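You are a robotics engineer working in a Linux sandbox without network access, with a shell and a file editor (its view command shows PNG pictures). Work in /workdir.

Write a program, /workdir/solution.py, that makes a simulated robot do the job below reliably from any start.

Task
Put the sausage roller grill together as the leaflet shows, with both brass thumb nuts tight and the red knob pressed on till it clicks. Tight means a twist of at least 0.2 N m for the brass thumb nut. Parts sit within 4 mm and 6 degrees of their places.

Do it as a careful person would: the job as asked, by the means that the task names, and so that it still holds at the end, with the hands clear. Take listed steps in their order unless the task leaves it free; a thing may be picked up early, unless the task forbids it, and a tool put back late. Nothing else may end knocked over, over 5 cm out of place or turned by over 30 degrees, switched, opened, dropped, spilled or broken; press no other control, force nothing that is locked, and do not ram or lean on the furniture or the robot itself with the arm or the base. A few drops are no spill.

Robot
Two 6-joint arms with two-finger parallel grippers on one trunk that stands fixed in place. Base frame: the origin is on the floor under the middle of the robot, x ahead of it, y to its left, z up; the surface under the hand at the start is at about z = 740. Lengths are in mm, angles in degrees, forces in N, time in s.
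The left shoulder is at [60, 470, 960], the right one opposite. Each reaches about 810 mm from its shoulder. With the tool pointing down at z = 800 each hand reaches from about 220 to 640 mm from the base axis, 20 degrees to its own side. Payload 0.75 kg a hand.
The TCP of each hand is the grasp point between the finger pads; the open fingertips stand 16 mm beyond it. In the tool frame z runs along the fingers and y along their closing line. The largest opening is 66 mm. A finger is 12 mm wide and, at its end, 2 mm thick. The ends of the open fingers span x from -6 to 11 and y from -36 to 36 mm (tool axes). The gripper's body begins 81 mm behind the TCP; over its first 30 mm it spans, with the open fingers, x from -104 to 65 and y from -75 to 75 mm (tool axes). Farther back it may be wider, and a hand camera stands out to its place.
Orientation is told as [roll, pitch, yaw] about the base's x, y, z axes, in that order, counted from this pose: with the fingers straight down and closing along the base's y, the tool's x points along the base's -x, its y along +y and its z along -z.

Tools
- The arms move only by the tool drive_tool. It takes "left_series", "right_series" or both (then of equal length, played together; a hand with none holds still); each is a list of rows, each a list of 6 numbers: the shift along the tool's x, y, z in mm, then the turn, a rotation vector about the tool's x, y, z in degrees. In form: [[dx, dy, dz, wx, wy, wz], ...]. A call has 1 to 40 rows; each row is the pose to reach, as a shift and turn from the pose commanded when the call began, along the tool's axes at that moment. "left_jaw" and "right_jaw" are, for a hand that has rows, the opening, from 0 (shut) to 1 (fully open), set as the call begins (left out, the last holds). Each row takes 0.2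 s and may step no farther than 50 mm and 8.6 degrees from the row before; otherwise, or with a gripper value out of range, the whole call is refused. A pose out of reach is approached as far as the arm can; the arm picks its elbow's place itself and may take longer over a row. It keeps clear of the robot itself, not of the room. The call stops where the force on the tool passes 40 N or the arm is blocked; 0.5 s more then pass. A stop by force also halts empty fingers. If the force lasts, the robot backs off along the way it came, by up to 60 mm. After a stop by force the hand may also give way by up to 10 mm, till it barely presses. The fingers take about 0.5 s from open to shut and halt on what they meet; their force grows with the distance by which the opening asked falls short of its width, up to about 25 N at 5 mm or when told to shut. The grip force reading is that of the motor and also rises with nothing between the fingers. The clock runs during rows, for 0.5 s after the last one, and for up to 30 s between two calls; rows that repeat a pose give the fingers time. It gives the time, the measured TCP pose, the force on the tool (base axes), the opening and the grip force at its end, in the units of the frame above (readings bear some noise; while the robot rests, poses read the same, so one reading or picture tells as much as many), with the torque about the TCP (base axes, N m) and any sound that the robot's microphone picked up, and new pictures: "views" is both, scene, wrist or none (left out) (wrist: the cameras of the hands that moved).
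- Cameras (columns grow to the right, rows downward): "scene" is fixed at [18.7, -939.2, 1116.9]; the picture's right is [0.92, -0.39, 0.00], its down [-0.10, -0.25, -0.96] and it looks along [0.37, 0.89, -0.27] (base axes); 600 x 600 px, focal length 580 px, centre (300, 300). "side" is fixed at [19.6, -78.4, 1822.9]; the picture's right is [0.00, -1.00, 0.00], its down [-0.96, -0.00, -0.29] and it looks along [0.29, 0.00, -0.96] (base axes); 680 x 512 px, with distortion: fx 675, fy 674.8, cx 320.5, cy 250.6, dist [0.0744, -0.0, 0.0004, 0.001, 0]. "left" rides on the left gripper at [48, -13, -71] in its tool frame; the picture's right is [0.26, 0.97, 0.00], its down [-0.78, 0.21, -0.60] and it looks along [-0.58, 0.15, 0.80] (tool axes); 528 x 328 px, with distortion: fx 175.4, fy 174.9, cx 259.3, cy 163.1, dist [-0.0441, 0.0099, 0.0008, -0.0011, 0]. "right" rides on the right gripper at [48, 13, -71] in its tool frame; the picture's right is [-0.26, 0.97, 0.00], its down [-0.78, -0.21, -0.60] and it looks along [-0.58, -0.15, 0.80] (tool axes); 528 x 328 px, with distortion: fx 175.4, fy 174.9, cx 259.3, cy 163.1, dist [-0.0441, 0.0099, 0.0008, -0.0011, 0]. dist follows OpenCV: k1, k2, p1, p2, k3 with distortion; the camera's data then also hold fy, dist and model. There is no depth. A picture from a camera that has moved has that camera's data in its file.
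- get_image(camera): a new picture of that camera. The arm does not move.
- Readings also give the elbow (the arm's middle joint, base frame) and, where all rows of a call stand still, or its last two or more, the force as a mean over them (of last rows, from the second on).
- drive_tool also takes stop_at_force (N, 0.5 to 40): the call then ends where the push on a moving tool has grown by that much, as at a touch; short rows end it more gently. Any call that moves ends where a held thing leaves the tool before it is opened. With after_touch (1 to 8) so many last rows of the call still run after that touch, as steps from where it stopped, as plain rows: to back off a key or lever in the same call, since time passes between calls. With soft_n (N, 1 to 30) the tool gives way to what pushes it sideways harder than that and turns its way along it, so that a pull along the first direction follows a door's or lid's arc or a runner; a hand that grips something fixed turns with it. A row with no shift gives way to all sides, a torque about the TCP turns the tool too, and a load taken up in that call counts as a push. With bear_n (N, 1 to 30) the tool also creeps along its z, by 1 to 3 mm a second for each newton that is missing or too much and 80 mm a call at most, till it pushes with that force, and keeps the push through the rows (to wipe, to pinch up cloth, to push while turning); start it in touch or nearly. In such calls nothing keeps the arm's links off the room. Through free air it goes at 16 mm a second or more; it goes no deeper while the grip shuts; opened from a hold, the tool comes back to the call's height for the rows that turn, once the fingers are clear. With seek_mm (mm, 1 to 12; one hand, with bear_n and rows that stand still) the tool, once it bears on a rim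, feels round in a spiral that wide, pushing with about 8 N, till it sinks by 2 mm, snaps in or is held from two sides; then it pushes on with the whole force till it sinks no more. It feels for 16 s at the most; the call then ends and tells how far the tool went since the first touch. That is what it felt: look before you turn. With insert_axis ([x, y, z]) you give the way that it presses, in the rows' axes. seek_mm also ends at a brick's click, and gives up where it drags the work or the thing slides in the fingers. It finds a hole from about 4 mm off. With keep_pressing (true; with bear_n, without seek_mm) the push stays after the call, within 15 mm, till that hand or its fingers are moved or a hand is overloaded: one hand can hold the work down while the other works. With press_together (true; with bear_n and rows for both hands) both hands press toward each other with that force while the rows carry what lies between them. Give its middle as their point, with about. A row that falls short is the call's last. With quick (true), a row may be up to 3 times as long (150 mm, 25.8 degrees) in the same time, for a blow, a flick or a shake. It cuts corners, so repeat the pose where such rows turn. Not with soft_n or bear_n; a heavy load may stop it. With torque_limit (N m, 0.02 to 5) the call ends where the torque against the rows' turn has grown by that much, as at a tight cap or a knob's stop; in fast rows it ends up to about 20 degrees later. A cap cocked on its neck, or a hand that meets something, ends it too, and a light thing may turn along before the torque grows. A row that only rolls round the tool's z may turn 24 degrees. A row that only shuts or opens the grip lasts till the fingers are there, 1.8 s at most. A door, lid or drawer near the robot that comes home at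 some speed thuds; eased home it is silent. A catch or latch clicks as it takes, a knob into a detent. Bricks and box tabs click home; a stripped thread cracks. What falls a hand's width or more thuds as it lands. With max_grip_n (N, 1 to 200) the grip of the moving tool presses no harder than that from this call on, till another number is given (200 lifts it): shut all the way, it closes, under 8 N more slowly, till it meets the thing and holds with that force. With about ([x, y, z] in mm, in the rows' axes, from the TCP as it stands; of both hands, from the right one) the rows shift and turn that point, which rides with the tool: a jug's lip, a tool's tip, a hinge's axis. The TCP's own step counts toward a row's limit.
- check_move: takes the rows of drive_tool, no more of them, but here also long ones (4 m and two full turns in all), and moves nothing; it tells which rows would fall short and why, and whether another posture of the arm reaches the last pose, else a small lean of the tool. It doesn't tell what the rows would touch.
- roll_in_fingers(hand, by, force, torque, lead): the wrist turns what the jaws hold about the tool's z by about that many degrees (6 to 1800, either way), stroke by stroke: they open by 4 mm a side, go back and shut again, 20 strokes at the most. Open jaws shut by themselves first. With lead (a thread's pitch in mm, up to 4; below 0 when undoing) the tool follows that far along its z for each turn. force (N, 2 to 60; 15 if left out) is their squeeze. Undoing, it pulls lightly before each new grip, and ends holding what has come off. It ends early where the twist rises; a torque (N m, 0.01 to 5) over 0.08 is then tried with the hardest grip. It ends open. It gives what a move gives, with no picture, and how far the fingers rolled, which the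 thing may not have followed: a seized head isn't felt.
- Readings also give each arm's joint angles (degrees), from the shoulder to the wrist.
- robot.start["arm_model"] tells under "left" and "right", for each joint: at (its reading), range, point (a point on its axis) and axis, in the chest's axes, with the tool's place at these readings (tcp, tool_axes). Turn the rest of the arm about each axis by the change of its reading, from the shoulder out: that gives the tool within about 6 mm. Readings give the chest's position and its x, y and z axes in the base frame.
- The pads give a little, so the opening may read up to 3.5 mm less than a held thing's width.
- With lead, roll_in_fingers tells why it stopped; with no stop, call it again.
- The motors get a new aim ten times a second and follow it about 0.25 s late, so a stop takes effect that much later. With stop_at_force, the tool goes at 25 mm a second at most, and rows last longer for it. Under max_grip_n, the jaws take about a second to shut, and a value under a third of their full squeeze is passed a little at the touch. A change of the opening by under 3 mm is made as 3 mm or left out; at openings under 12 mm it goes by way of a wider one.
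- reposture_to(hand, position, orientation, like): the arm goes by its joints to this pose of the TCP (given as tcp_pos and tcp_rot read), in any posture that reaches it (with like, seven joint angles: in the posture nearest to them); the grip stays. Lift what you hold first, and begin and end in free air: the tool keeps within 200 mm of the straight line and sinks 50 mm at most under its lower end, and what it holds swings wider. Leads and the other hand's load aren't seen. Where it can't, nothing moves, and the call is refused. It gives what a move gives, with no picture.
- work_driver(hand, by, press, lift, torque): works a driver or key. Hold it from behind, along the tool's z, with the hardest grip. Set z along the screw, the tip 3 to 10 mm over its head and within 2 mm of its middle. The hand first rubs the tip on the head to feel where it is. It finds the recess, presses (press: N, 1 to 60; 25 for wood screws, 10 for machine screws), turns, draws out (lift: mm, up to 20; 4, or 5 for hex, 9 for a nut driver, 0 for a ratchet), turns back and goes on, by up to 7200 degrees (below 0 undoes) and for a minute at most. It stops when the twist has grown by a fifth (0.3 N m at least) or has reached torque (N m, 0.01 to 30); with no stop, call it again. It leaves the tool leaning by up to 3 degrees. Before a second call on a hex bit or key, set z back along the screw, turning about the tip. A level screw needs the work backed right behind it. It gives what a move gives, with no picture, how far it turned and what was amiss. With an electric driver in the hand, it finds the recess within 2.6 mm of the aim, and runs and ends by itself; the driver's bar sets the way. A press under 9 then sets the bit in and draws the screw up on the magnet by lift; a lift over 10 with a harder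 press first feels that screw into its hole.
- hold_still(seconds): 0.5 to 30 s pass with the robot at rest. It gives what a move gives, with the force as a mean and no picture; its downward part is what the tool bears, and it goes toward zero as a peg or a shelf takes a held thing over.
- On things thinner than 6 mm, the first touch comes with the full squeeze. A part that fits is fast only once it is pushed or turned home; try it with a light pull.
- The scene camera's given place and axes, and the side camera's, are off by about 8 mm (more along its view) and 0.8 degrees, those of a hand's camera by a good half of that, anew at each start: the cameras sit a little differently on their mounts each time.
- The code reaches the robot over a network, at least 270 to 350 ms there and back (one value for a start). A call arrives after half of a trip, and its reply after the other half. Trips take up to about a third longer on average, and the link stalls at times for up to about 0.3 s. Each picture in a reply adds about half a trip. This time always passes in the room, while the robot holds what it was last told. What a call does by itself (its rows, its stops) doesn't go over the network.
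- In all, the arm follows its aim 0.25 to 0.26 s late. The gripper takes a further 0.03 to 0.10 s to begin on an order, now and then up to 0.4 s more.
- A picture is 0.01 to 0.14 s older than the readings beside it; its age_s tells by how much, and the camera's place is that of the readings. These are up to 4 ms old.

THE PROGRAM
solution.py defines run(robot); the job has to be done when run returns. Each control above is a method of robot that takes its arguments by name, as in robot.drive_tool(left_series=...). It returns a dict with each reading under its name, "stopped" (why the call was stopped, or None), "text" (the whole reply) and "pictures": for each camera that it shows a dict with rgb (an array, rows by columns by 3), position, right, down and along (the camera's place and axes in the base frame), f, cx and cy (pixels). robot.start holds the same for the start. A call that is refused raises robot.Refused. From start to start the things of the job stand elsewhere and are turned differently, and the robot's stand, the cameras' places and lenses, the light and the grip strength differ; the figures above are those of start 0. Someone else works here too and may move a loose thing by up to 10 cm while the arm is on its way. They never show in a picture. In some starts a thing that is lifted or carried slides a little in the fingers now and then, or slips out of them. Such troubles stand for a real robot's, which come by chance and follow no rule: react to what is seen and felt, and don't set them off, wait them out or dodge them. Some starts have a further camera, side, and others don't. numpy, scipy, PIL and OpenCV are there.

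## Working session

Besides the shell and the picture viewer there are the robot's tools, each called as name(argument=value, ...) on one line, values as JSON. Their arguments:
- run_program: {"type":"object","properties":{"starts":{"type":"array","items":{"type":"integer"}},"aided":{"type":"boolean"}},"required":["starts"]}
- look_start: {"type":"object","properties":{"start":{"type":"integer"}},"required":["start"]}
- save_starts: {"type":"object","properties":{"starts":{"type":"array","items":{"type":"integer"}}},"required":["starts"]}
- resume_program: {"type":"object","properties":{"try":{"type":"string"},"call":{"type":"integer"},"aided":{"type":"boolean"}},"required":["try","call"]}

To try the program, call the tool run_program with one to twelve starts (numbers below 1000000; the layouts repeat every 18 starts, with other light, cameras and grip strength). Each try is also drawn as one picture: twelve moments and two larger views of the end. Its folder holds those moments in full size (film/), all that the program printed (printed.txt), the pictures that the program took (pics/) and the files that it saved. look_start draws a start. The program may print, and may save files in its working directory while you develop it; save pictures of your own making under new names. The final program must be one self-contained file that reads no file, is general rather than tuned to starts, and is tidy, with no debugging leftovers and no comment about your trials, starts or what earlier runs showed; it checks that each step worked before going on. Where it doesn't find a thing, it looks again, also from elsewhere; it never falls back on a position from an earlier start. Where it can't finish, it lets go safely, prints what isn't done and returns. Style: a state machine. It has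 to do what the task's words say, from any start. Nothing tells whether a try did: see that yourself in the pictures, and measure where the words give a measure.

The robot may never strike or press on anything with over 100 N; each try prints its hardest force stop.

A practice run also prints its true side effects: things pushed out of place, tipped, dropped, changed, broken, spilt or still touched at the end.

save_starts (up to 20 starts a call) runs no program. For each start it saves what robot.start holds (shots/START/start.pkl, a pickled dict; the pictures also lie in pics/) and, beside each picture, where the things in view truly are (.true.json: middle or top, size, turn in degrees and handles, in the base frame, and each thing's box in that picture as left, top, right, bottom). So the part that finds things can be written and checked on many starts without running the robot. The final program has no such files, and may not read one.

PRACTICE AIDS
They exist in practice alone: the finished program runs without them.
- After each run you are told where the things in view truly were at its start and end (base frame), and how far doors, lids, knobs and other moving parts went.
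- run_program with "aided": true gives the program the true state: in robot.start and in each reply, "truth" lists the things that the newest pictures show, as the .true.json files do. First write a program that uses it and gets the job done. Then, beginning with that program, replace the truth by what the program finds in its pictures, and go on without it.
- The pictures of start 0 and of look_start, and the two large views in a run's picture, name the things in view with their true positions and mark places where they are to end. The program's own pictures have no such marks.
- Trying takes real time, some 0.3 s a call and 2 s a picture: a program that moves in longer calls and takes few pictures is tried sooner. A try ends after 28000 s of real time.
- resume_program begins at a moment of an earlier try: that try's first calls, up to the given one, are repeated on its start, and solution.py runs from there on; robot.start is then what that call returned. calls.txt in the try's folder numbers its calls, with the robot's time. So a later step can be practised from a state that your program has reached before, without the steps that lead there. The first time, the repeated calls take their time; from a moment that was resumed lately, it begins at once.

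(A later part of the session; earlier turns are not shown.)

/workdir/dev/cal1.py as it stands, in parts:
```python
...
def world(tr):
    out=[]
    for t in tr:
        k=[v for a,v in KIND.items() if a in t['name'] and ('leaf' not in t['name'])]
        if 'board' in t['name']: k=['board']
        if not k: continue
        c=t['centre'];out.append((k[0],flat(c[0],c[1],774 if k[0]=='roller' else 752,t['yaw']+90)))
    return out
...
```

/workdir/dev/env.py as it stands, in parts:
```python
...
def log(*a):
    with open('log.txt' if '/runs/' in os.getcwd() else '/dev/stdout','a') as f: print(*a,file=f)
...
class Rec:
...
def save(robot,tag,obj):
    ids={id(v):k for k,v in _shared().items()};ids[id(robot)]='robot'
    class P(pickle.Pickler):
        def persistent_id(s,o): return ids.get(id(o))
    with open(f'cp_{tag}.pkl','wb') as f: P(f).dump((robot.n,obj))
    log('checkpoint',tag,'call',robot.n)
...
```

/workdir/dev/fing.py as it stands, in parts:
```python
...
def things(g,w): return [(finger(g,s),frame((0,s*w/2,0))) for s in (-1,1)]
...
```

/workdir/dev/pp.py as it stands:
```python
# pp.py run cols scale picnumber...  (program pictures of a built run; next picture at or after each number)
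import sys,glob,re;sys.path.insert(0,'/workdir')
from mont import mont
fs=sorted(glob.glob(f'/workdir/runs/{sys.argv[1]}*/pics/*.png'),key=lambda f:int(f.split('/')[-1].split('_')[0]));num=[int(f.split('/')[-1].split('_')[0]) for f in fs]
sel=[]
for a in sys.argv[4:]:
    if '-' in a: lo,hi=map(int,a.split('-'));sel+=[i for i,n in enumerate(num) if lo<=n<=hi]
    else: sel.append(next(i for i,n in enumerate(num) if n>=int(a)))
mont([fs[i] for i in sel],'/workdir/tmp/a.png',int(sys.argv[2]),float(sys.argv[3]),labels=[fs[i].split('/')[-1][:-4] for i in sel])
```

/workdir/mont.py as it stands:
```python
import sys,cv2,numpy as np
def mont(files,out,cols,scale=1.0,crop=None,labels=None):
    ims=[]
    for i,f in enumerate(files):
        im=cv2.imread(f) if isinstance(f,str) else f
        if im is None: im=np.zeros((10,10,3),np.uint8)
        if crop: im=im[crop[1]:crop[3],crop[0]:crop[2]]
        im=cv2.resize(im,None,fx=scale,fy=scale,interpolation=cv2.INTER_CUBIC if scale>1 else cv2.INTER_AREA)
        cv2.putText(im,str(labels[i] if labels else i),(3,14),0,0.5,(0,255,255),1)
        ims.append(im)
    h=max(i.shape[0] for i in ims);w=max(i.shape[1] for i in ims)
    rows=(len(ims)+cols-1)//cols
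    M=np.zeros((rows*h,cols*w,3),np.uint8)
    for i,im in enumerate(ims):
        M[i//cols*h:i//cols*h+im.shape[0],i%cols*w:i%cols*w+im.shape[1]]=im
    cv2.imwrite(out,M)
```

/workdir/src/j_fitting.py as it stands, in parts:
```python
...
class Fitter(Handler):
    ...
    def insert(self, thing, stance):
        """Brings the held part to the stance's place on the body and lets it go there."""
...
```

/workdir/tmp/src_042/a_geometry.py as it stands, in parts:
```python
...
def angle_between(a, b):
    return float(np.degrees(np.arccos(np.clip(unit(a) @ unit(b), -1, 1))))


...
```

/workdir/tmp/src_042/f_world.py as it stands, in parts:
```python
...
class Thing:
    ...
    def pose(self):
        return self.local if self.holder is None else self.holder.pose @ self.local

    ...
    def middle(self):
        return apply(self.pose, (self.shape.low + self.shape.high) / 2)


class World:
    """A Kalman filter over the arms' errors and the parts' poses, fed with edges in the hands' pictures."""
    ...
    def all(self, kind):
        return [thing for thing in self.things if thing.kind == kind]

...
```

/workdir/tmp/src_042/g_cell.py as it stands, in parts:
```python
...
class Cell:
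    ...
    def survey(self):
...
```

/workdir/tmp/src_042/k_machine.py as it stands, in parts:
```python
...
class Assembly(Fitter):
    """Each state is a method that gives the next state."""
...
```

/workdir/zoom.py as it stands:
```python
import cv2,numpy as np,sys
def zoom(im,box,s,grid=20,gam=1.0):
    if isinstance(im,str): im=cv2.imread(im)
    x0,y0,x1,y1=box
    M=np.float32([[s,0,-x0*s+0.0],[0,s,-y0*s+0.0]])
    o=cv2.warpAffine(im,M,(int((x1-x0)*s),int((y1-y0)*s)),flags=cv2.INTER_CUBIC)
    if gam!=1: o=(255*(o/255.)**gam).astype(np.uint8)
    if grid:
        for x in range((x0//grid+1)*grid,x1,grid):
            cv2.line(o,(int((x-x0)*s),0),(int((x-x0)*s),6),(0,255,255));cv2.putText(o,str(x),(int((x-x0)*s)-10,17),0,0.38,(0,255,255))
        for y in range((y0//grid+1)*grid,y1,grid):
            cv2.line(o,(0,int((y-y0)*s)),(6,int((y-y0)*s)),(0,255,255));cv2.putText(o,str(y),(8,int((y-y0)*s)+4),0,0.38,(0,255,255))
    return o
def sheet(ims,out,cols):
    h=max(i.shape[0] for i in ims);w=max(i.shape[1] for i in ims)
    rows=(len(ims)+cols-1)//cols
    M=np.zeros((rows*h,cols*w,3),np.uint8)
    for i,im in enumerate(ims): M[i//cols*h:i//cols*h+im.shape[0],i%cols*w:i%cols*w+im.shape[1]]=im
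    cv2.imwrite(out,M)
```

View /workdir/tmp/a.png

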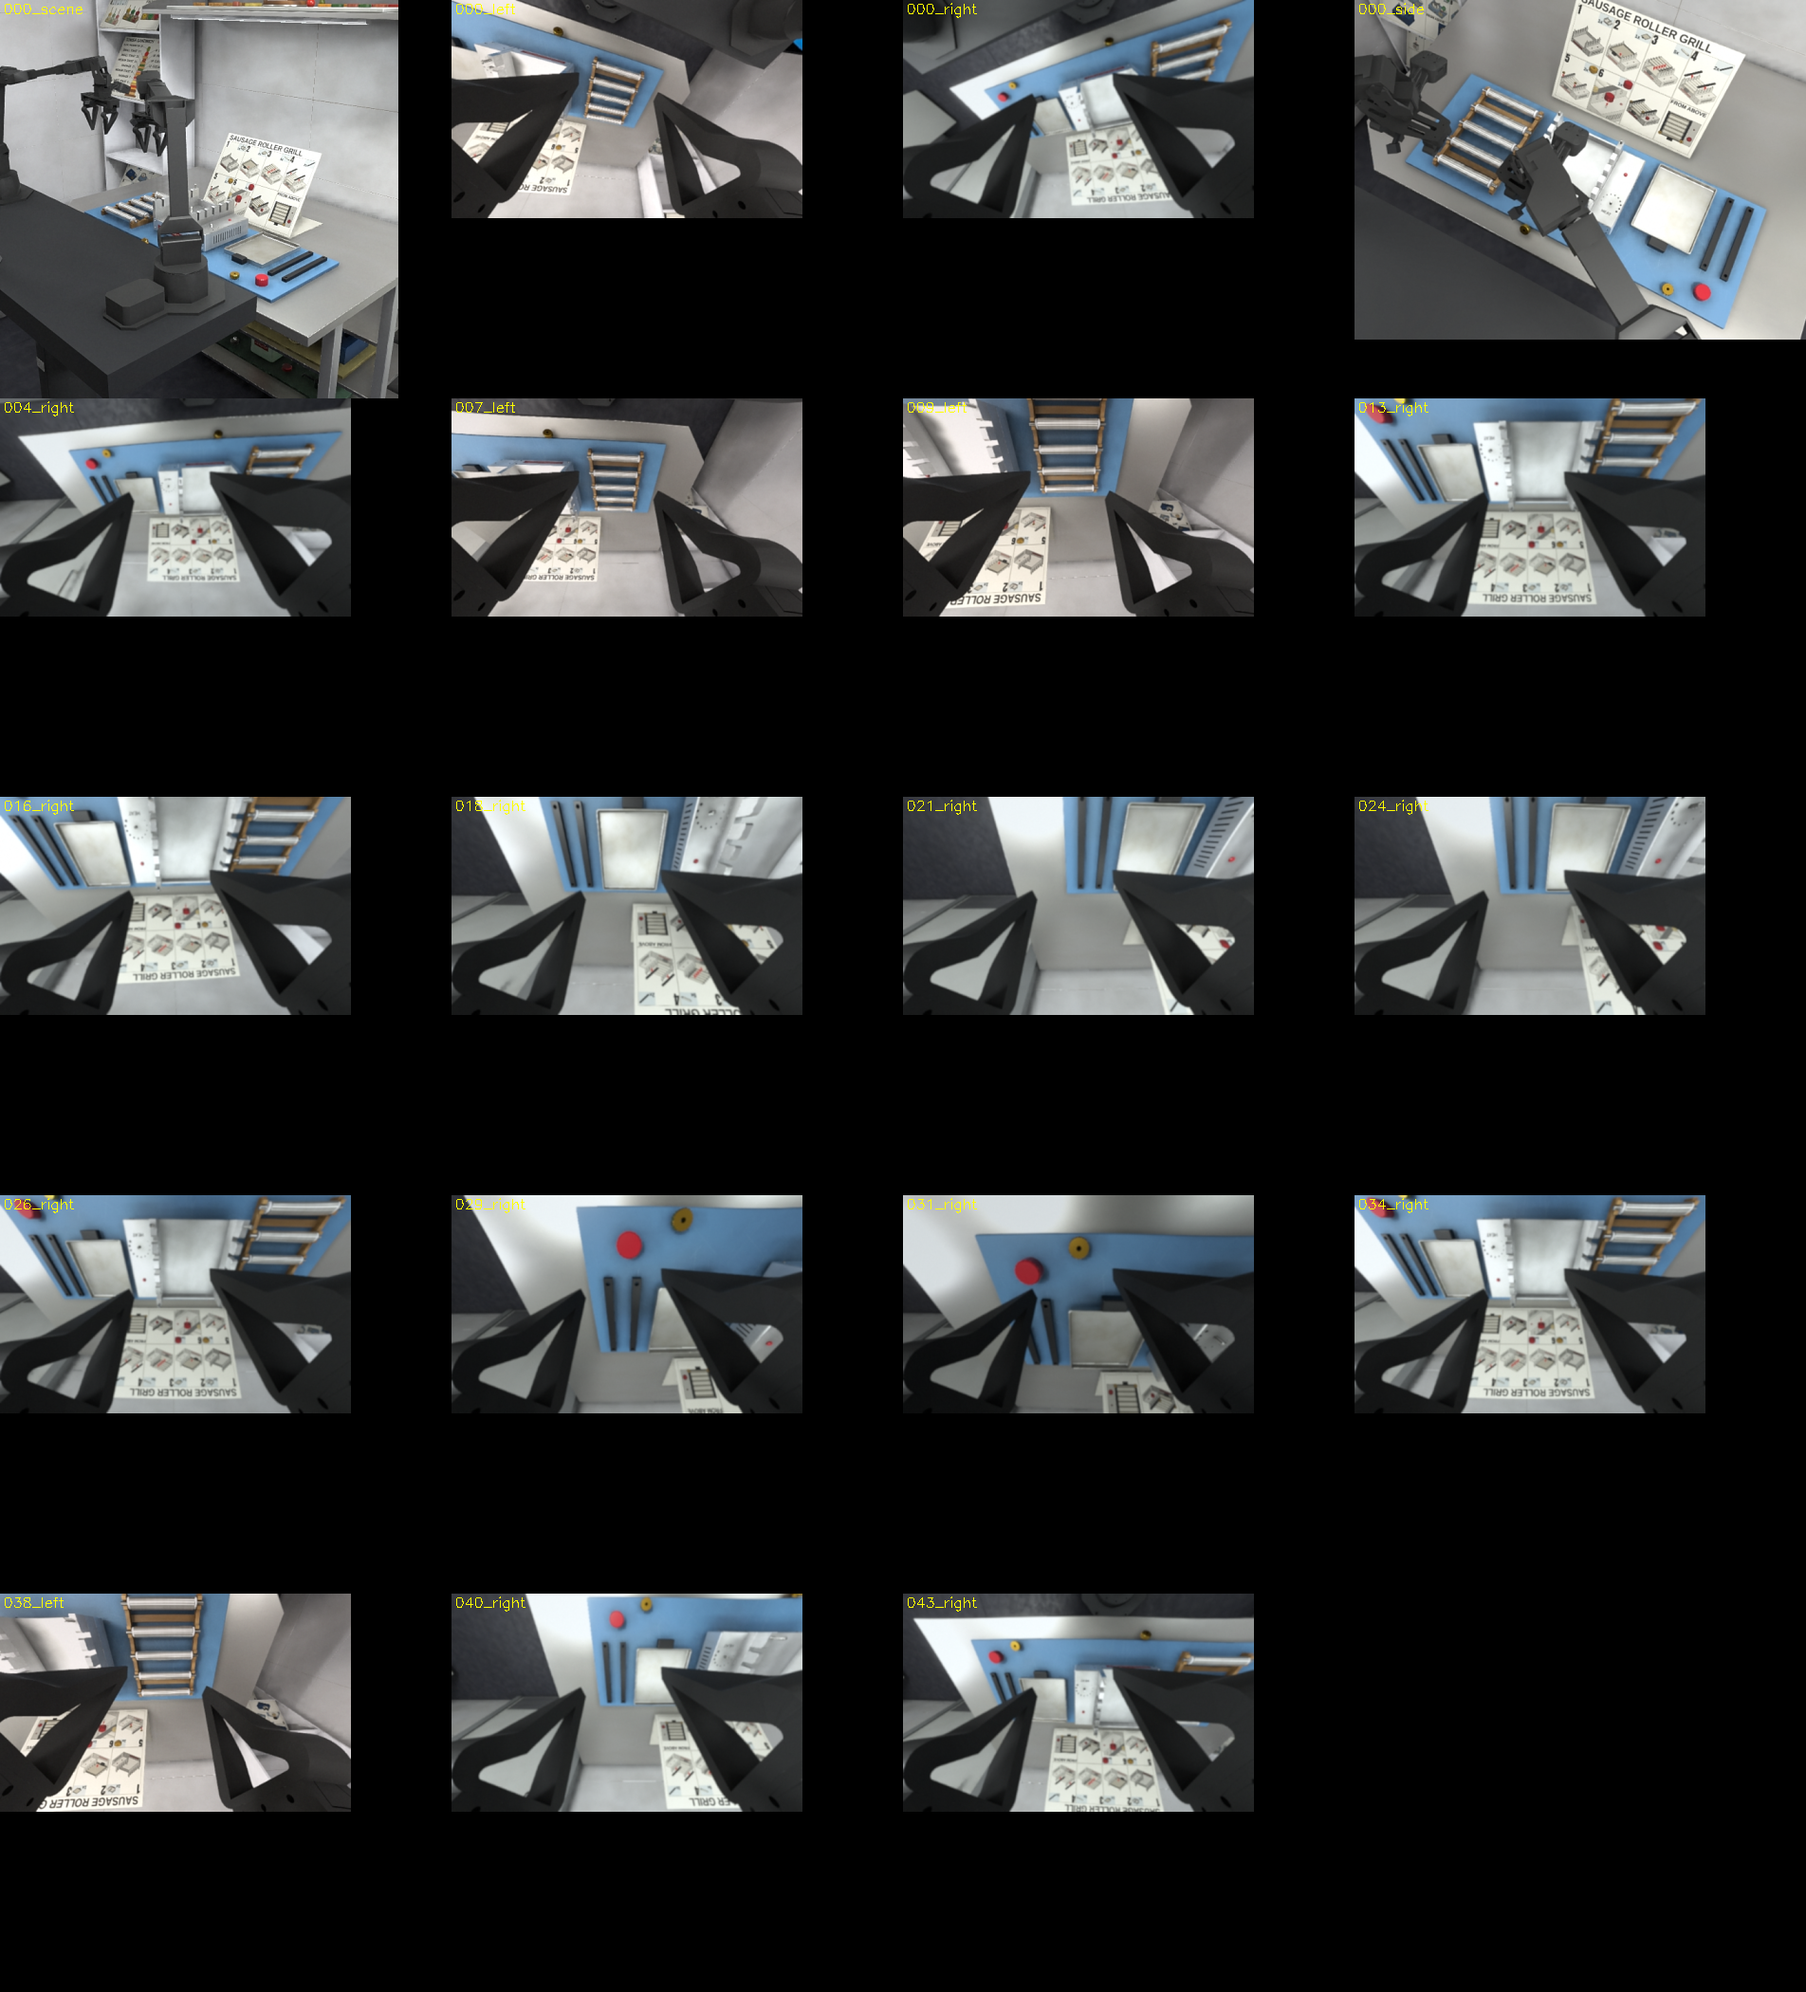

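```bash
cd /workdir && python dev/pp.py 043_start20054 3 1.0 45 50 53 525 527 529 531 534 536 539 541 543
```

```text
(no output)
```

View /workdir/tmp/a.png

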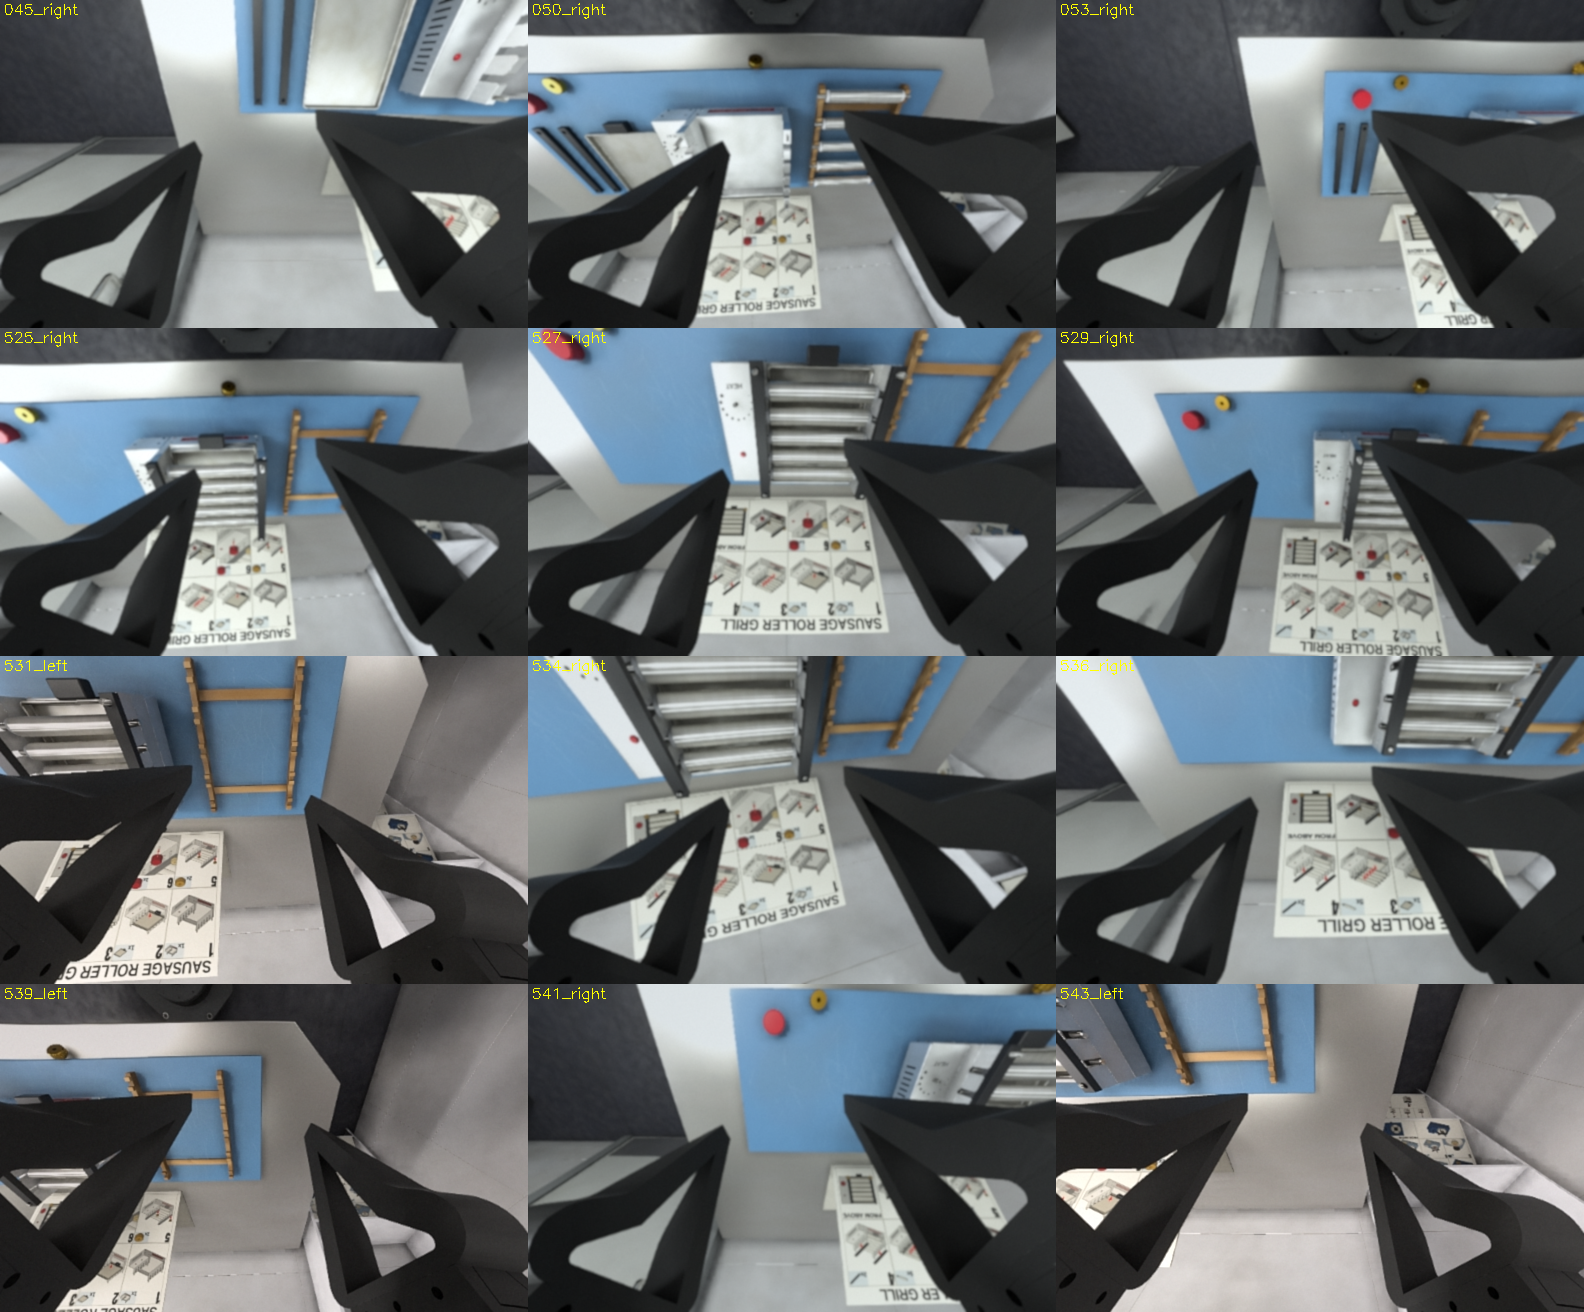

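```bash
cd /workdir && cat dev/env.py; cat stub.sh; cat dev/walk.py; sed -n 885,940p solution.py
```

```text
import sys,glob,pickle,time,os
sys.path[:0]=['/workdir','/workdir/dev']
from base0 import load,Rec,pose as read_pose,down
from zoom import zoom,sheet
for f in sorted(glob.glob('/workdir/src/[a-z]_*.py')): exec(compile(open(f).read(),f,'exec'))
np.set_printoptions(precision=2,suppress=True,linewidth=200)
def draw(pic,E,s=2,im=None):
    if im is None: im=cv2.resize(np.clip(pic.rgb,0,255).astype(np.uint8)[...,::-1],None,fx=s,fy=s,interpolation=cv2.INTER_CUBIC)
    if E is None: return im
    w=getattr(E,'weight',np.ones(len(E.pixels)))
    for p,n,ww,t in zip(E.pixels,E.normals,w,E.telling):
        q=(p+.5)*s-.5;d=np.array([-n[1],n[0]])*s*.8
        cv2.line(im,tuple(((q-d)*8).astype(int)),tuple(((q+d)*8).astype(int)),((0,255,0) if t else (255,255,0)) if ww>.4 else (0,0,255),1,cv2.LINE_AA,3)
    return im
def log(*a):
    with open('log.txt' if '/runs/' in os.getcwd() else '/dev/stdout','a') as f: print(*a,file=f)
SHOTS=[]
def snap(C,A,tag='',s=1.0):
    W=C.world;E,_=W.edges(A,W.known());E.search(A.picture,4);E.weight=E.weigh(np.zeros(len(E.points)),1.)[0]
    im=draw(A.picture,E,s);cv2.putText(im,tag,(4,int(320*s)),0,.5,(0,255,255));SHOTS.append(im)
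    for i in range(0,len(SHOTS),9): sheet(SHOTS[i:i+9],f'sheet{i//9}.png',3)
class Done(Exception): pass
class Replay:
    """replays a log; raises Done at its end or at call `upto`"""
    Refused=type('Refused',(Exception,),{})
    def __init__(s,run,upto=10**9): s.L=load(glob.glob(f'/workdir/runs/{run}*/log.pkl')[0]);s.start=s.L[0][2];s.i=0;s.upto=upto
    def __getattr__(s,n):
        def f(**k):
            s.i+=1
            if s.i>=min(len(s.L),s.upto+1) or s.L[s.i][0]!=n: raise Done(f'{s.i} {n}')
            return s.L[s.i][2]
        return f
class Rec:
    def __init__(s,robot,n=0):
        s.r=robot;s.start=robot.start;s.Refused=robot.Refused;s.n=n;s.f=open('log.pkl','wb');pickle.dump(('start',{},robot.start),s.f)
    def __getattr__(s,n):
        def f(**k):
            s.n+=1;r=getattr(s.r,n)(**k);pickle.dump((n,k,r),s.f);s.f.flush();return r
        return f
def _shared():
    d={('S',k):v for k,v in SHAPES.items()}
    return d
def _pic(d): return Picture(d)
_init=Picture.__init__
def _keep(s,d): _init(s,d);s.data=d
Picture.__init__=_keep;Picture.__reduce__=lambda s:(_pic,(s.data,))
def save(robot,tag,obj):
    ids={id(v):k for k,v in _shared().items()};ids[id(robot)]='robot'
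    class P(pickle.Pickler):
        def persistent_id(s,o): return ids.get(id(o))
    with open(f'cp_{tag}.pkl','wb') as f: P(f).dump((robot.n,obj))
    log('checkpoint',tag,'call',robot.n)
def resume(robot,run,tag):
    sh=_shared();sh['robot']=robot
    class U(pickle.Unpickler):
        def persistent_load(s,k): return sh[k]
        def find_class(s,m,n): return getattr(robot,'Refused',KeyError) if n=='Refused' else super().find_class(m,n)
    n,obj=U(open(glob.glob(f'/workdir/runs/{run}*/cp_{tag}.pkl')[0],'rb')).load()
    if robot is not None: robot.n=n
    return obj
def extra(reply): return [l.strip() for l in reply['text'].split('\n') if l.strip() and not l.strip().startswith(('left_','right_','t:','chest'))]
ONLY=[]
def run(robot): Assembly(Rec(robot)).run()
def go_on(robot,run,tag,state,patch=None):
    robot=Rec(robot);A=resume(robot,run,tag)
    if patch: patch(A)
    A.take_stock=getattr(A,state);A.run()
printf "import sys;sys.path.insert(0,'/workdir/dev')\nfrom env import *\n" > /workdir/solution.py
from rp import *
import env
def walk(run,tag,upto):
    """yields (A, arm, call) at each picture after a checkpoint, with the arms' readings kept up"""
    R=Replay(run);A=resume(R,run,tag)
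    for i in range(R.n+1,min(upto+1,len(R.L))):
        n,k,r=R.L[i]
        if n=='get_image':
            arm=getattr(A,k['camera']);arm.picture=Picture(r['pictures'][arm.name]);A.looker=arm;yield A,arm,i
        else:
            for arm in A.arms: arm.take(r)
    inward, outward = (2 * cv2.distanceTransform(m.astype(np.uint8), cv2.DIST_L2, 3) for m in (material > 0, material == 0))
    groups = [(np.abs(inward - inset - 2) <= 2) & (material == main), (inward >= inset) & (material != main)]
    groups = [np.c_[grid[g][:, :2], height[g], material[g], np.ones(g.sum())] for g in groups]
    ring, nearby = np.abs(outward - inset - 3) <= 2, cv2.dilate(height, np.ones((inset + 7, inset + 7)))
    groups.append(np.c_[grid[ring][:, :2], nearby[ring], np.tile([main, -1], (ring.sum(), 1))])
    shuffle = np.random.default_rng(0).permutation
    return np.concatenate([shuffle(group)[:count] for group, count in zip(groups, (60, 16, 60))])


class Thing:
    """A part, whose pose is kept in the frame of whatever holds it: an arm, another part or the room."""

    def __init__(self, kind, slot):
        self.kind, self.shape, self.slot = kind, SHAPES[kind], slot
        self.local, self.holder, self.known, self.met = np.eye(4), None, False, False
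        self.agreement, self.seen, self.signs_of_tightness = 0.0, 0, 0

    @property
    def pose(self):
        return self.local if self.holder is None else self.holder.pose @ self.local

    @property
    def position(self):
        return self.pose[:3, 3]

    @property
    def middle(self):
        return apply(self.pose, (self.shape.low + self.shape.high) / 2)


class World:
    """A Kalman filter over the arms' errors and the parts' poses, fed with edges in the hands' pictures."""

    def __init__(self, arms, kinds):
        self.arms = arms
        for index, arm in enumerate(arms):
            arm.slot = 24 * index
        self.things = [Thing(kind, 24 * len(arms) + 6 * index) for index, kind in enumerate(kinds)]
        doubts = np.r_[np.tile(np.r_[JOINT_DOUBT, BASE_DOUBT, SLACK_DOUBT, MOUNT_DOUBT], len(arms)), np.ones(6 * len(kinds))]
        self.covariance = np.diag(doubts ** 2)

    def all(self, kind):
        return [thing for thing in self.things if thing.kind == kind]

    def known(self):
        return [thing for thing in self.things if thing.known and getattr(thing.holder, "known", True)]

    def family(self, thing):
        """A part, and those that it carries."""
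        return [thing] + [other for other in self.things if other.holder is thing and other.known]

    def basis(self, item):
        """The twist of a part or a tool, about its origin, for each number of the state."""
        basis = np.zeros((6, len(self.covariance)))
        if isinstance(item, Arm):
            pose, rates = forward(item.base, item.joints + item.offsets)
```

```bash
cd /workdir && cat > solution.py <<'EOF'
import sys;sys.path.insert(0,'/workdir/dev')
from env import *
import env
def run(robot):
    R=Rec(robot);A=Assembly(R)
    find=World.find
    def f(s,arm,thing,*h):
        if thing.kind=='nut':
            save(R,f'find{R.n}',(A,arm.name,A.world.things.index(thing),h))
        ok=find(s,arm,thing,*h)
        if thing.kind=='nut': log('find',R.n,ok,thing.middle.round(),round(thing.agreement,2),thing.seen)
        return ok
    World.find=f
    try: A.survey()
    except Trouble as t: print('trouble',t)
    for t in A.world.all('nut'): print(t.known,t.middle.round(),round(angle_between(t.pose[:3,2],Z)),round(t.agreement,2))
    print(R.n,'calls')
EOF
```

```text
(no output)
```

run_program(starts=[20054,21602,21620,21638,21603,21607,21616,21634])

```text
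start 20054: the program ran to its end; ended at 168 s after 76 calls; force stops 0; side effects: none; picture: runs/044_start20054/film.png
truly, at the start (base frame, mm): roller grill body middle [470.0, -111.0, 818.0], turned -90.0 degrees; grease pan middle [498.0, -345.0, 762.0], turned -90.0 degrees; steel roller middle [345.0, 165.0, 774.0], turned -90.0 degrees; steel roller middle [403.0, 165.0, 774.0], turned -90.0 degrees; steel roller middle [461.0, 165.0, 774.0], turned -90.0 degrees; steel roller middle [519.0, 165.0, 774.0], turned -90.0 degrees; steel roller middle [577.0, 165.0, 774.0], turned -90.0 degrees; black keeper bar middle [500.0, -462.0, 757.0], turned -90.0 degrees; black keeper bar middle [500.0, -512.0, 757.0], turned -90.0 degrees; brass thumb nut middle [290.0, -43.0, 752.0], turned -127.0 degrees; brass thumb nut middle [317.0, -406.0, 760.0], turned 131.0 degrees; red heat knob middle [348.0, -477.0, 763.0], turned -113.0 degrees; blue prep board middle [460.0, -110.0, 746.0], turned -90.0 degrees; roller cradle middle [460.0, 165.0, 764.0], turned -90.0 degrees
truly, at the end (base frame, mm): roller grill body middle [470.0, -111.0, 818.0], turned -90.0 degrees; grease pan middle [498.0, -345.0, 762.0], turned -90.0 degrees; steel roller middle [345.0, 165.0, 774.0], turned -90.0 degrees; steel roller middle [403.0, 165.0, 774.0], turned -90.0 degrees; steel roller middle [461.0, 165.0, 774.0], turned -90.0 degrees; steel roller middle [519.0, 165.0, 774.0], turned -90.0 degrees; steel roller middle [577.0, 165.0, 774.0], turned -90.0 degrees; black keeper bar middle [500.0, -462.0, 757.0], turned -90.0 degrees; black keeper bar middle [500.0, -512.0, 757.0], turned -90.0 degrees; brass thumb nut middle [290.0, -43.0, 752.0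], turned -127.0 degrees; brass thumb nut middle [317.0, -406.0, 760.0], turned 131.0 degrees; red heat knob middle [348.0, -477.0, 763.0], turned -113.0 degrees; roller cradle middle [460.0, 165.0, 764.0], turned -90.0 degrees
trouble the nut was not found
True [ 314. -405.  760.] 0 0.0
False [0. 0. 8.] 0 0.0
76 calls

start 21602: the program ran to its end; ended at 71 s after 36 calls; force stops 0; side effects: none; picture: runs/044_start21602/film.png
truly, at the start (base frame, mm): roller grill body middle [470.0, -111.0, 818.0], turned -90.0 degrees; grease pan middle [498.0, -345.0, 762.0], turned -90.0 degrees; steel roller middle [345.0, 165.0, 774.0], turned -90.0 degrees; steel roller middle [403.0, 165.0, 774.0], turned -90.0 degrees; steel roller middle [461.0, 165.0, 774.0], turned -90.0 degrees; steel roller middle [519.0, 165.0, 774.0], turned -90.0 degrees; steel roller middle [577.0, 165.0, 774.0], turned -90.0 degrees; black keeper bar middle [500.0, -462.0, 757.0], turned -90.0 degrees; black keeper bar middle [500.0, -512.0, 757.0], turned -90.0 degrees; brass thumb nut middle [290.0, -43.0, 752.0], turned -127.0 degrees; brass thumb nut middle [317.0, -406.0, 760.0], turned 131.0 degrees; red heat knob middle [348.0, -477.0, 763.0], turned -113.0 degrees; blue prep board middle [460.0, -110.0, 746.0], turned -90.0 degrees; roller cradle middle [460.0, 165.0, 764.0], turned -90.0 degrees
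truly, at the end (base frame, mm): roller grill body middle [470.0, -111.0, 818.0], turned -90.0 degrees; grease pan middle [498.0, -345.0, 762.0], turned -90.0 degrees; steel roller middle [345.0, 165.0, 774.0], turned -90.0 degrees; steel roller middle [403.0, 165.0, 774.0], turned -90.0 degrees; steel roller middle [461.0, 165.0, 774.0], turned -90.0 degrees; steel roller middle [519.0, 165.0, 774.0], turned -90.0 degrees; steel roller middle [577.0, 165.0, 774.0], turned -90.0 degrees; black keeper bar middle [500.0, -462.0, 757.0], turned -90.0 degrees; black keeper bar middle [500.0, -512.0, 757.0], turned -90.0 degrees; brass thumb nut middle [290.0, -43.0, 752.0], turned -127.0 degrees; brass thumb nut middle [317.0, -406.0, 760.0], turned 131.0 degrees; red heat knob middle [348.0, -477.0, 763.0], turned -113.0 degrees; blue prep board middle [460.0, -110.0, 746.0], turned -90.0 degrees; roller cradle middle [460.0, 165.0, 764.0], turned -90.0 degrees; roller grill leaflet middle [762.0, -121.0, 873.0], turned -90.0 degrees
True [ 316. -404.  760.] 0 0.0
True [287. -42. 751.] 56 0.72
36 calls

start 21620: the program ran to its end; ended at 75 s after 37 calls; force stops 0; side effects: none; picture: runs/044_start21620/film.png
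truly, at the start (base frame, mm): roller grill body middle [470.0, -111.0, 818.0], turned -90.0 degrees; grease pan middle [498.0, -345.0, 762.0], turned -90.0 degrees; steel roller middle [345.0, 165.0, 774.0], turned -90.0 degrees; steel roller middle [403.0, 165.0, 774.0], turned -90.0 degrees; steel roller middle [461.0, 165.0, 774.0], turned -90.0 degrees; steel roller middle [519.0, 165.0, 774.0], turned -90.0 degrees; steel roller middle [577.0, 165.0, 774.0], turned -90.0 degrees; black keeper bar middle [500.0, -462.0, 757.0], turned -90.0 degrees; black keeper bar middle [500.0, -512.0, 757.0], turned -90.0 degrees; brass thumb nut middle [290.0, -43.0, 752.0], turned -127.0 degrees; brass thumb nut middle [317.0, -406.0, 760.0], turned 131.0 degrees; red heat knob middle [348.0, -477.0, 763.0], turned -113.0 degrees; blue prep board middle [460.0, -110.0, 746.0], turned -90.0 degrees; roller cradle middle [460.0, 165.0, 764.0], turned -90.0 degrees
truly, at the end (base frame, mm): roller grill body middle [470.0, -111.0, 818.0], turned -90.0 degrees; grease pan middle [498.0, -345.0, 762.0], turned -90.0 degrees; steel roller middle [345.0, 165.0, 774.0], turned -90.0 degrees; steel roller middle [403.0, 165.0, 774.0], turned -90.0 degrees; steel roller middle [461.0, 165.0, 774.0], turned -90.0 degrees; steel roller middle [519.0, 165.0, 774.0], turned -90.0 degrees; steel roller middle [577.0, 165.0, 774.0], turned -90.0 degrees; black keeper bar middle [500.0, -462.0, 757.0], turned -90.0 degrees; black keeper bar middle [500.0, -512.0, 757.0], turned -90.0 degrees; brass thumb nut middle [290.0, -43.0, 752.0], turned -127.0 degrees; brass thumb nut middle [317.0, -406.0, 760.0], turned 131.0 degrees; red heat knob middle [348.0, -477.0, 763.0], turned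 -113.0 degrees; blue prep board middle [460.0, -110.0, 746.0], turned -90.0 degrees; roller cradle middle [460.0, 165.0, 764.0], turned -90.0 degrees; roller grill leaflet middle [762.0, -121.0, 873.0], turned -90.0 degrees
True [ 317. -414.  760.] 0 0.0
True [288. -51. 751.] 56 0.68
37 calls

start 21638: the program ran to its end; ended at 142 s after 67 calls; force stops 0; side effects: none; picture: runs/044_start21638/film.png
truly, at the start (base frame, mm): roller grill body middle [470.0, -111.0, 818.0], turned -90.0 degrees; grease pan middle [498.0, -345.0, 762.0], turned -90.0 degrees; steel roller middle [345.0, 165.0, 774.0], turned -90.0 degrees; steel roller middle [403.0, 165.0, 774.0], turned -90.0 degrees; steel roller middle [461.0, 165.0, 774.0], turned -90.0 degrees; steel roller middle [519.0, 165.0, 774.0], turned -90.0 degrees; steel roller middle [577.0, 165.0, 774.0], turned -90.0 degrees; black keeper bar middle [500.0, -462.0, 757.0], turned -90.0 degrees; black keeper bar middle [500.0, -512.0, 757.0], turned -90.0 degrees; brass thumb nut middle [290.0, -43.0, 752.0], turned -127.0 degrees; brass thumb nut middle [317.0, -406.0, 760.0], turned 131.0 degrees; red heat knob middle [348.0, -477.0, 763.0], turned -113.0 degrees; roller cradle middle [460.0, 165.0, 764.0], turned -90.0 degrees; blue prep board middle [460.0, -110.0, 746.0], turned -90.0 degrees
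truly, at the end (base frame, mm): roller grill body middle [470.0, -111.0, 818.0], turned -90.0 degrees; grease pan middle [498.0, -345.0, 762.0], turned -90.0 degrees; steel roller middle [345.0, 165.0, 774.0], turned -90.0 degrees; steel roller middle [403.0, 165.0, 774.0], turned -90.0 degrees; steel roller middle [461.0, 165.0, 774.0], turned -90.0 degrees; steel roller middle [519.0, 165.0, 774.0], turned -90.0 degrees; steel roller middle [577.0, 165.0, 774.0], turned -90.0 degrees; black keeper bar middle [500.0, -462.0, 757.0], turned -90.0 degrees; black keeper bar middle [500.0, -512.0, 757.0], turned -90.0 degrees; brass thumb nut middle [290.0, -43.0, 752.0], turned -127.0 degrees; brass thumb nut middle [317.0, -406.0, 760.0], turned 131.0 degrees; red heat knob middle [348.0, -477.0, 763.0], turned -113.0 degrees; blue prep board middle [460.0, -110.0, 746.0], turned -90.0 degrees; roller cradle middle [460.0, 165.0, 764.0], turned -90.0 degrees
True [ 316. -400.  760.] 0 0.0
True [286. -38. 751.] 56 0.62
67 calls

start 21603: the program ran to its end; ended at 74 s after 37 calls; force stops 0; side effects: none; picture: runs/044_start21603/film.png
truly, at the start (base frame, mm): roller grill body middle [466.0, -63.0, 818.0], turned -91.0 degrees; grease pan middle [490.0, -298.0, 762.0], turned -91.0 degrees; steel roller middle [345.0, 215.0, 774.0], turned -91.0 degrees; steel roller middle [403.0, 214.0, 774.0], turned -91.0 degrees; steel roller middle [461.0, 213.0, 774.0], turned -91.0 degrees; steel roller middle [519.0, 212.0, 774.0], turned -91.0 degrees; steel roller middle [577.0, 211.0, 774.0], turned -91.0 degrees; black keeper bar middle [450.0, -419.0, 757.0], turned 87.0 degrees; black keeper bar middle [489.0, -465.0, 757.0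], turned -91.0 degrees; brass thumb nut middle [282.0, -82.0, 753.0], turned 88.0 degrees; brass thumb nut middle [333.0, -320.0, 760.0], turned -91.0 degrees; red heat knob middle [331.0, -369.0, 763.0], turned -16.0 degrees; roller cradle middle [460.0, 213.0, 764.0], turned -91.0 degrees; blue prep board middle [456.0, -62.0, 746.0], turned -91.0 degrees
truly, at the end (base frame, mm): roller grill body middle [466.0, -63.0, 818.0], turned -91.0 degrees; grease pan middle [490.0, -298.0, 762.0], turned -91.0 degrees; steel roller middle [345.0, 215.0, 774.0], turned -91.0 degrees; steel roller middle [403.0, 214.0, 774.0], turned -91.0 degrees; steel roller middle [461.0, 213.0, 774.0], turned -91.0 degrees; steel roller middle [519.0, 212.0, 774.0], turned -91.0 degrees; steel roller middle [577.0, 211.0, 774.0], turned -91.0 degrees; black keeper bar middle [450.0, -419.0, 757.0], turned 87.0 degrees; black keeper bar middle [489.0, -465.0, 757.0], turned -91.0 degrees; brass thumb nut middle [282.0, -82.0, 753.0], turned 88.0 degrees; brass thumb nut middle [333.0, -320.0, 760.0], turned -91.0 degrees; red heat knob middle [331.0, -369.0, 763.0], turned -16.0 degrees; blue prep board middle [456.0, -62.0, 746.0], turned -91.0 degrees; roller cradle middle [460.0, 213.0, 764.0], turned -91.0 degrees
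True [ 334. -322.  760.] 0 0.53
True [281. -83. 753.] 92 0.78
37 calls

start 21607: the program ran to its end; ended at 56 s after 26 calls; force stops 0; side effects: none; picture: runs/044_start21607/film.png
truly, at the start (base frame, mm): roller grill body middle [520.0, -61.0, 818.0], turned -90.0 degrees; grease pan middle [548.0, -295.0, 762.0], turned -90.0 degrees; steel roller middle [395.0, 215.0, 774.0], turned -90.0 degrees; steel roller middle [453.0, 215.0, 774.0], turned -90.0 degrees; steel roller middle [511.0, 215.0, 774.0], turned -90.0 degrees; steel roller middle [569.0, 215.0, 774.0], turned -90.0 degrees; steel roller middle [627.0, 215.0, 774.0], turned -90.0 degrees; black keeper bar middle [550.0, -412.0, 757.0], turned -90.0 degrees; black keeper bar middle [560.0, -458.0, 757.0], turned -100.0 degrees; brass thumb nut middle [384.0, -515.0, 754.0], turned -1.0 degrees; brass thumb nut middle [400.0, -335.0, 760.0], turned -63.0 degrees; red heat knob middle [412.0, -413.0, 763.0], turned 171.0 degrees; roller cradle middle [510.0, 215.0, 764.0], turned -90.0 degrees; blue prep board middle [510.0, -60.0, 746.0], turned -90.0 degrees
truly, at the end (base frame, mm): roller grill body middle [520.0, -61.0, 818.0], turned -90.0 degrees; grease pan middle [548.0, -295.0, 762.0], turned -90.0 degrees; steel roller middle [395.0, 215.0, 774.0], turned -90.0 degrees; steel roller middle [453.0, 215.0, 774.0], turned -90.0 degrees; steel roller middle [511.0, 215.0, 774.0], turned -90.0 degrees; steel roller middle [569.0, 215.0, 774.0], turned -90.0 degrees; steel roller middle [627.0, 215.0, 774.0], turned -90.0 degrees; black keeper bar middle [550.0, -412.0, 757.0], turned -90.0 degrees; black keeper bar middle [560.0, -458.0, 757.0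], turned -100.0 degrees; brass thumb nut middle [384.0, -515.0, 754.0], turned -1.0 degrees; brass thumb nut middle [400.0, -335.0, 760.0], turned -63.0 degrees; red heat knob middle [412.0, -413.0, 763.0], turned 171.0 degrees; roller cradle middle [510.0, 215.0, 764.0], turned -90.0 degrees; blue prep board middle [510.0, -60.0, 746.0], turned -90.0 degrees
True [ 406. -334.  760.] 0 0.76
True [ 393. -514.  753.] 90 0.69
26 calls

start 21616: the program ran to its end; ended at 93 s after 43 calls; force stops 0; side effects: none; picture: runs/044_start21616/film.png
truly, at the start (base frame, mm): roller grill body middle [534.0, -161.0, 818.0], turned -93.0 degrees; grease pan middle [548.0, -395.0, 762.0], turned -90.0 degrees; steel roller middle [395.0, 115.0, 774.0], turned -90.0 degrees; steel roller middle [453.0, 115.0, 774.0], turned -90.0 degrees; steel roller middle [511.0, 115.0, 774.0], turned -90.0 degrees; steel roller middle [569.0, 115.0, 774.0], turned -90.0 degrees; steel roller middle [627.0, 115.0, 774.0], turned -90.0 degrees; black keeper bar middle [550.0, -512.0, 757.0], turned -90.0 degrees; black keeper bar middle [550.0, -562.0, 757.0], turned -90.0 degrees; brass thumb nut middle [341.0, -169.0, 752.0], turned -151.0 degrees; brass thumb nut middle [376.0, -427.0, 760.0], turned -146.0 degrees; red heat knob middle [365.0, -501.0, 763.0], turned 44.0 degrees; roller cradle middle [510.0, 115.0, 764.0], turned -90.0 degrees; blue prep board middle [510.0, -160.0, 746.0], turned -90.0 degrees
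truly, at the end (base frame, mm): roller grill body middle [534.0, -161.0, 818.0], turned -93.0 degrees; grease pan middle [548.0, -395.0, 762.0], turned -90.0 degrees; steel roller middle [395.0, 115.0, 774.0], turned -90.0 degrees; steel roller middle [453.0, 115.0, 774.0], turned -90.0 degrees; steel roller middle [511.0, 115.0, 774.0], turned -90.0 degrees; steel roller middle [569.0, 115.0, 774.0], turned -90.0 degrees; steel roller middle [627.0, 115.0, 774.0], turned -90.0 degrees; black keeper bar middle [550.0, -512.0, 757.0], turned -90.0 degrees; black keeper bar middle [550.0, -562.0, 757.0], turned -90.0 degrees; brass thumb nut middle [341.0, -169.0, 752.0], turned -151.0 degrees; brass thumb nut middle [376.0, -427.0, 760.0], turned -146.0 degrees; red heat knob middle [365.0, -501.0, 763.0], turned 44.0 degrees; blue prep board middle [510.0, -160.0, 746.0], turned -90.0 degrees; roller cradle middle [510.0, 115.0, 764.0], turned -90.0 degrees; roller grill leaflet middle [817.0, -166.0, 873.0], turned -86.0 degrees
True [ 373. -424.  760.] 0 0.36
True [ 339. -165.  751.] 56 0.73
43 calls

start 21634: the program ran to its end; ended at 86 s after 43 calls; force stops 0; side effects: none; picture: runs/044_start21634/film.png
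truly, at the start (base frame, mm): roller grill body middle [534.0, -161.0, 818.0], turned -93.0 degrees; grease pan middle [548.0, -395.0, 762.0], turned -90.0 degrees; steel roller middle [395.0, 115.0, 774.0], turned -90.0 degrees; steel roller middle [453.0, 115.0, 774.0], turned -90.0 degrees; steel roller middle [511.0, 115.0, 774.0], turned -90.0 degrees; steel roller middle [569.0, 115.0, 774.0], turned -90.0 degrees; steel roller middle [627.0, 115.0, 774.0], turned -90.0 degrees; black keeper bar middle [550.0, -512.0, 757.0], turned -90.0 degrees; black keeper bar middle [550.0, -562.0, 757.0], turned -90.0 degrees; brass thumb nut middle [341.0, -169.0, 752.0], turned -151.0 degrees; brass thumb nut middle [376.0, -427.0, 760.0], turned -146.0 degrees; red heat knob middle [365.0, -501.0, 763.0], turned 44.0 degrees; blue prep board middle [510.0, -160.0, 746.0], turned -90.0 degrees; roller cradle middle [510.0, 115.0, 764.0], turned -90.0 degrees
truly, at the end (base frame, mm): roller grill body middle [534.0, -161.0, 818.0], turned -93.0 degrees; grease pan middle [548.0, -395.0, 762.0], turned -90.0 degrees; steel roller middle [395.0, 115.0, 774.0], turned -90.0 degrees; steel roller middle [453.0, 115.0, 774.0], turned -90.0 degrees; steel roller middle [511.0, 115.0, 774.0], turned -90.0 degrees; steel roller middle [569.0, 115.0, 774.0], turned -90.0 degrees; steel roller middle [627.0, 115.0, 774.0], turned -90.0 degrees; black keeper bar middle [550.0, -512.0, 757.0], turned -90.0 degrees; black keeper bar middle [550.0, -562.0, 757.0], turned -90.0 degrees; brass thumb nut middle [341.0, -169.0, 752.0], turned -151.0 degrees; brass thumb nut middle [376.0, -427.0, 760.0], turned -146.0 degrees; red heat knob middle [365.0, -501.0, 763.0], turned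 44.0 degrees; blue prep board middle [510.0, -160.0, 746.0], turned -90.0 degrees; roller cradle middle [510.0, 115.0, 764.0], turned -90.0 degrees; roller grill leaflet middle [817.0, -166.0, 873.0], turned -86.0 degrees
True [ 370. -426.  760.] 0 0.42
True [ 337. -167.  751.] 56 0.75
43 calls
```

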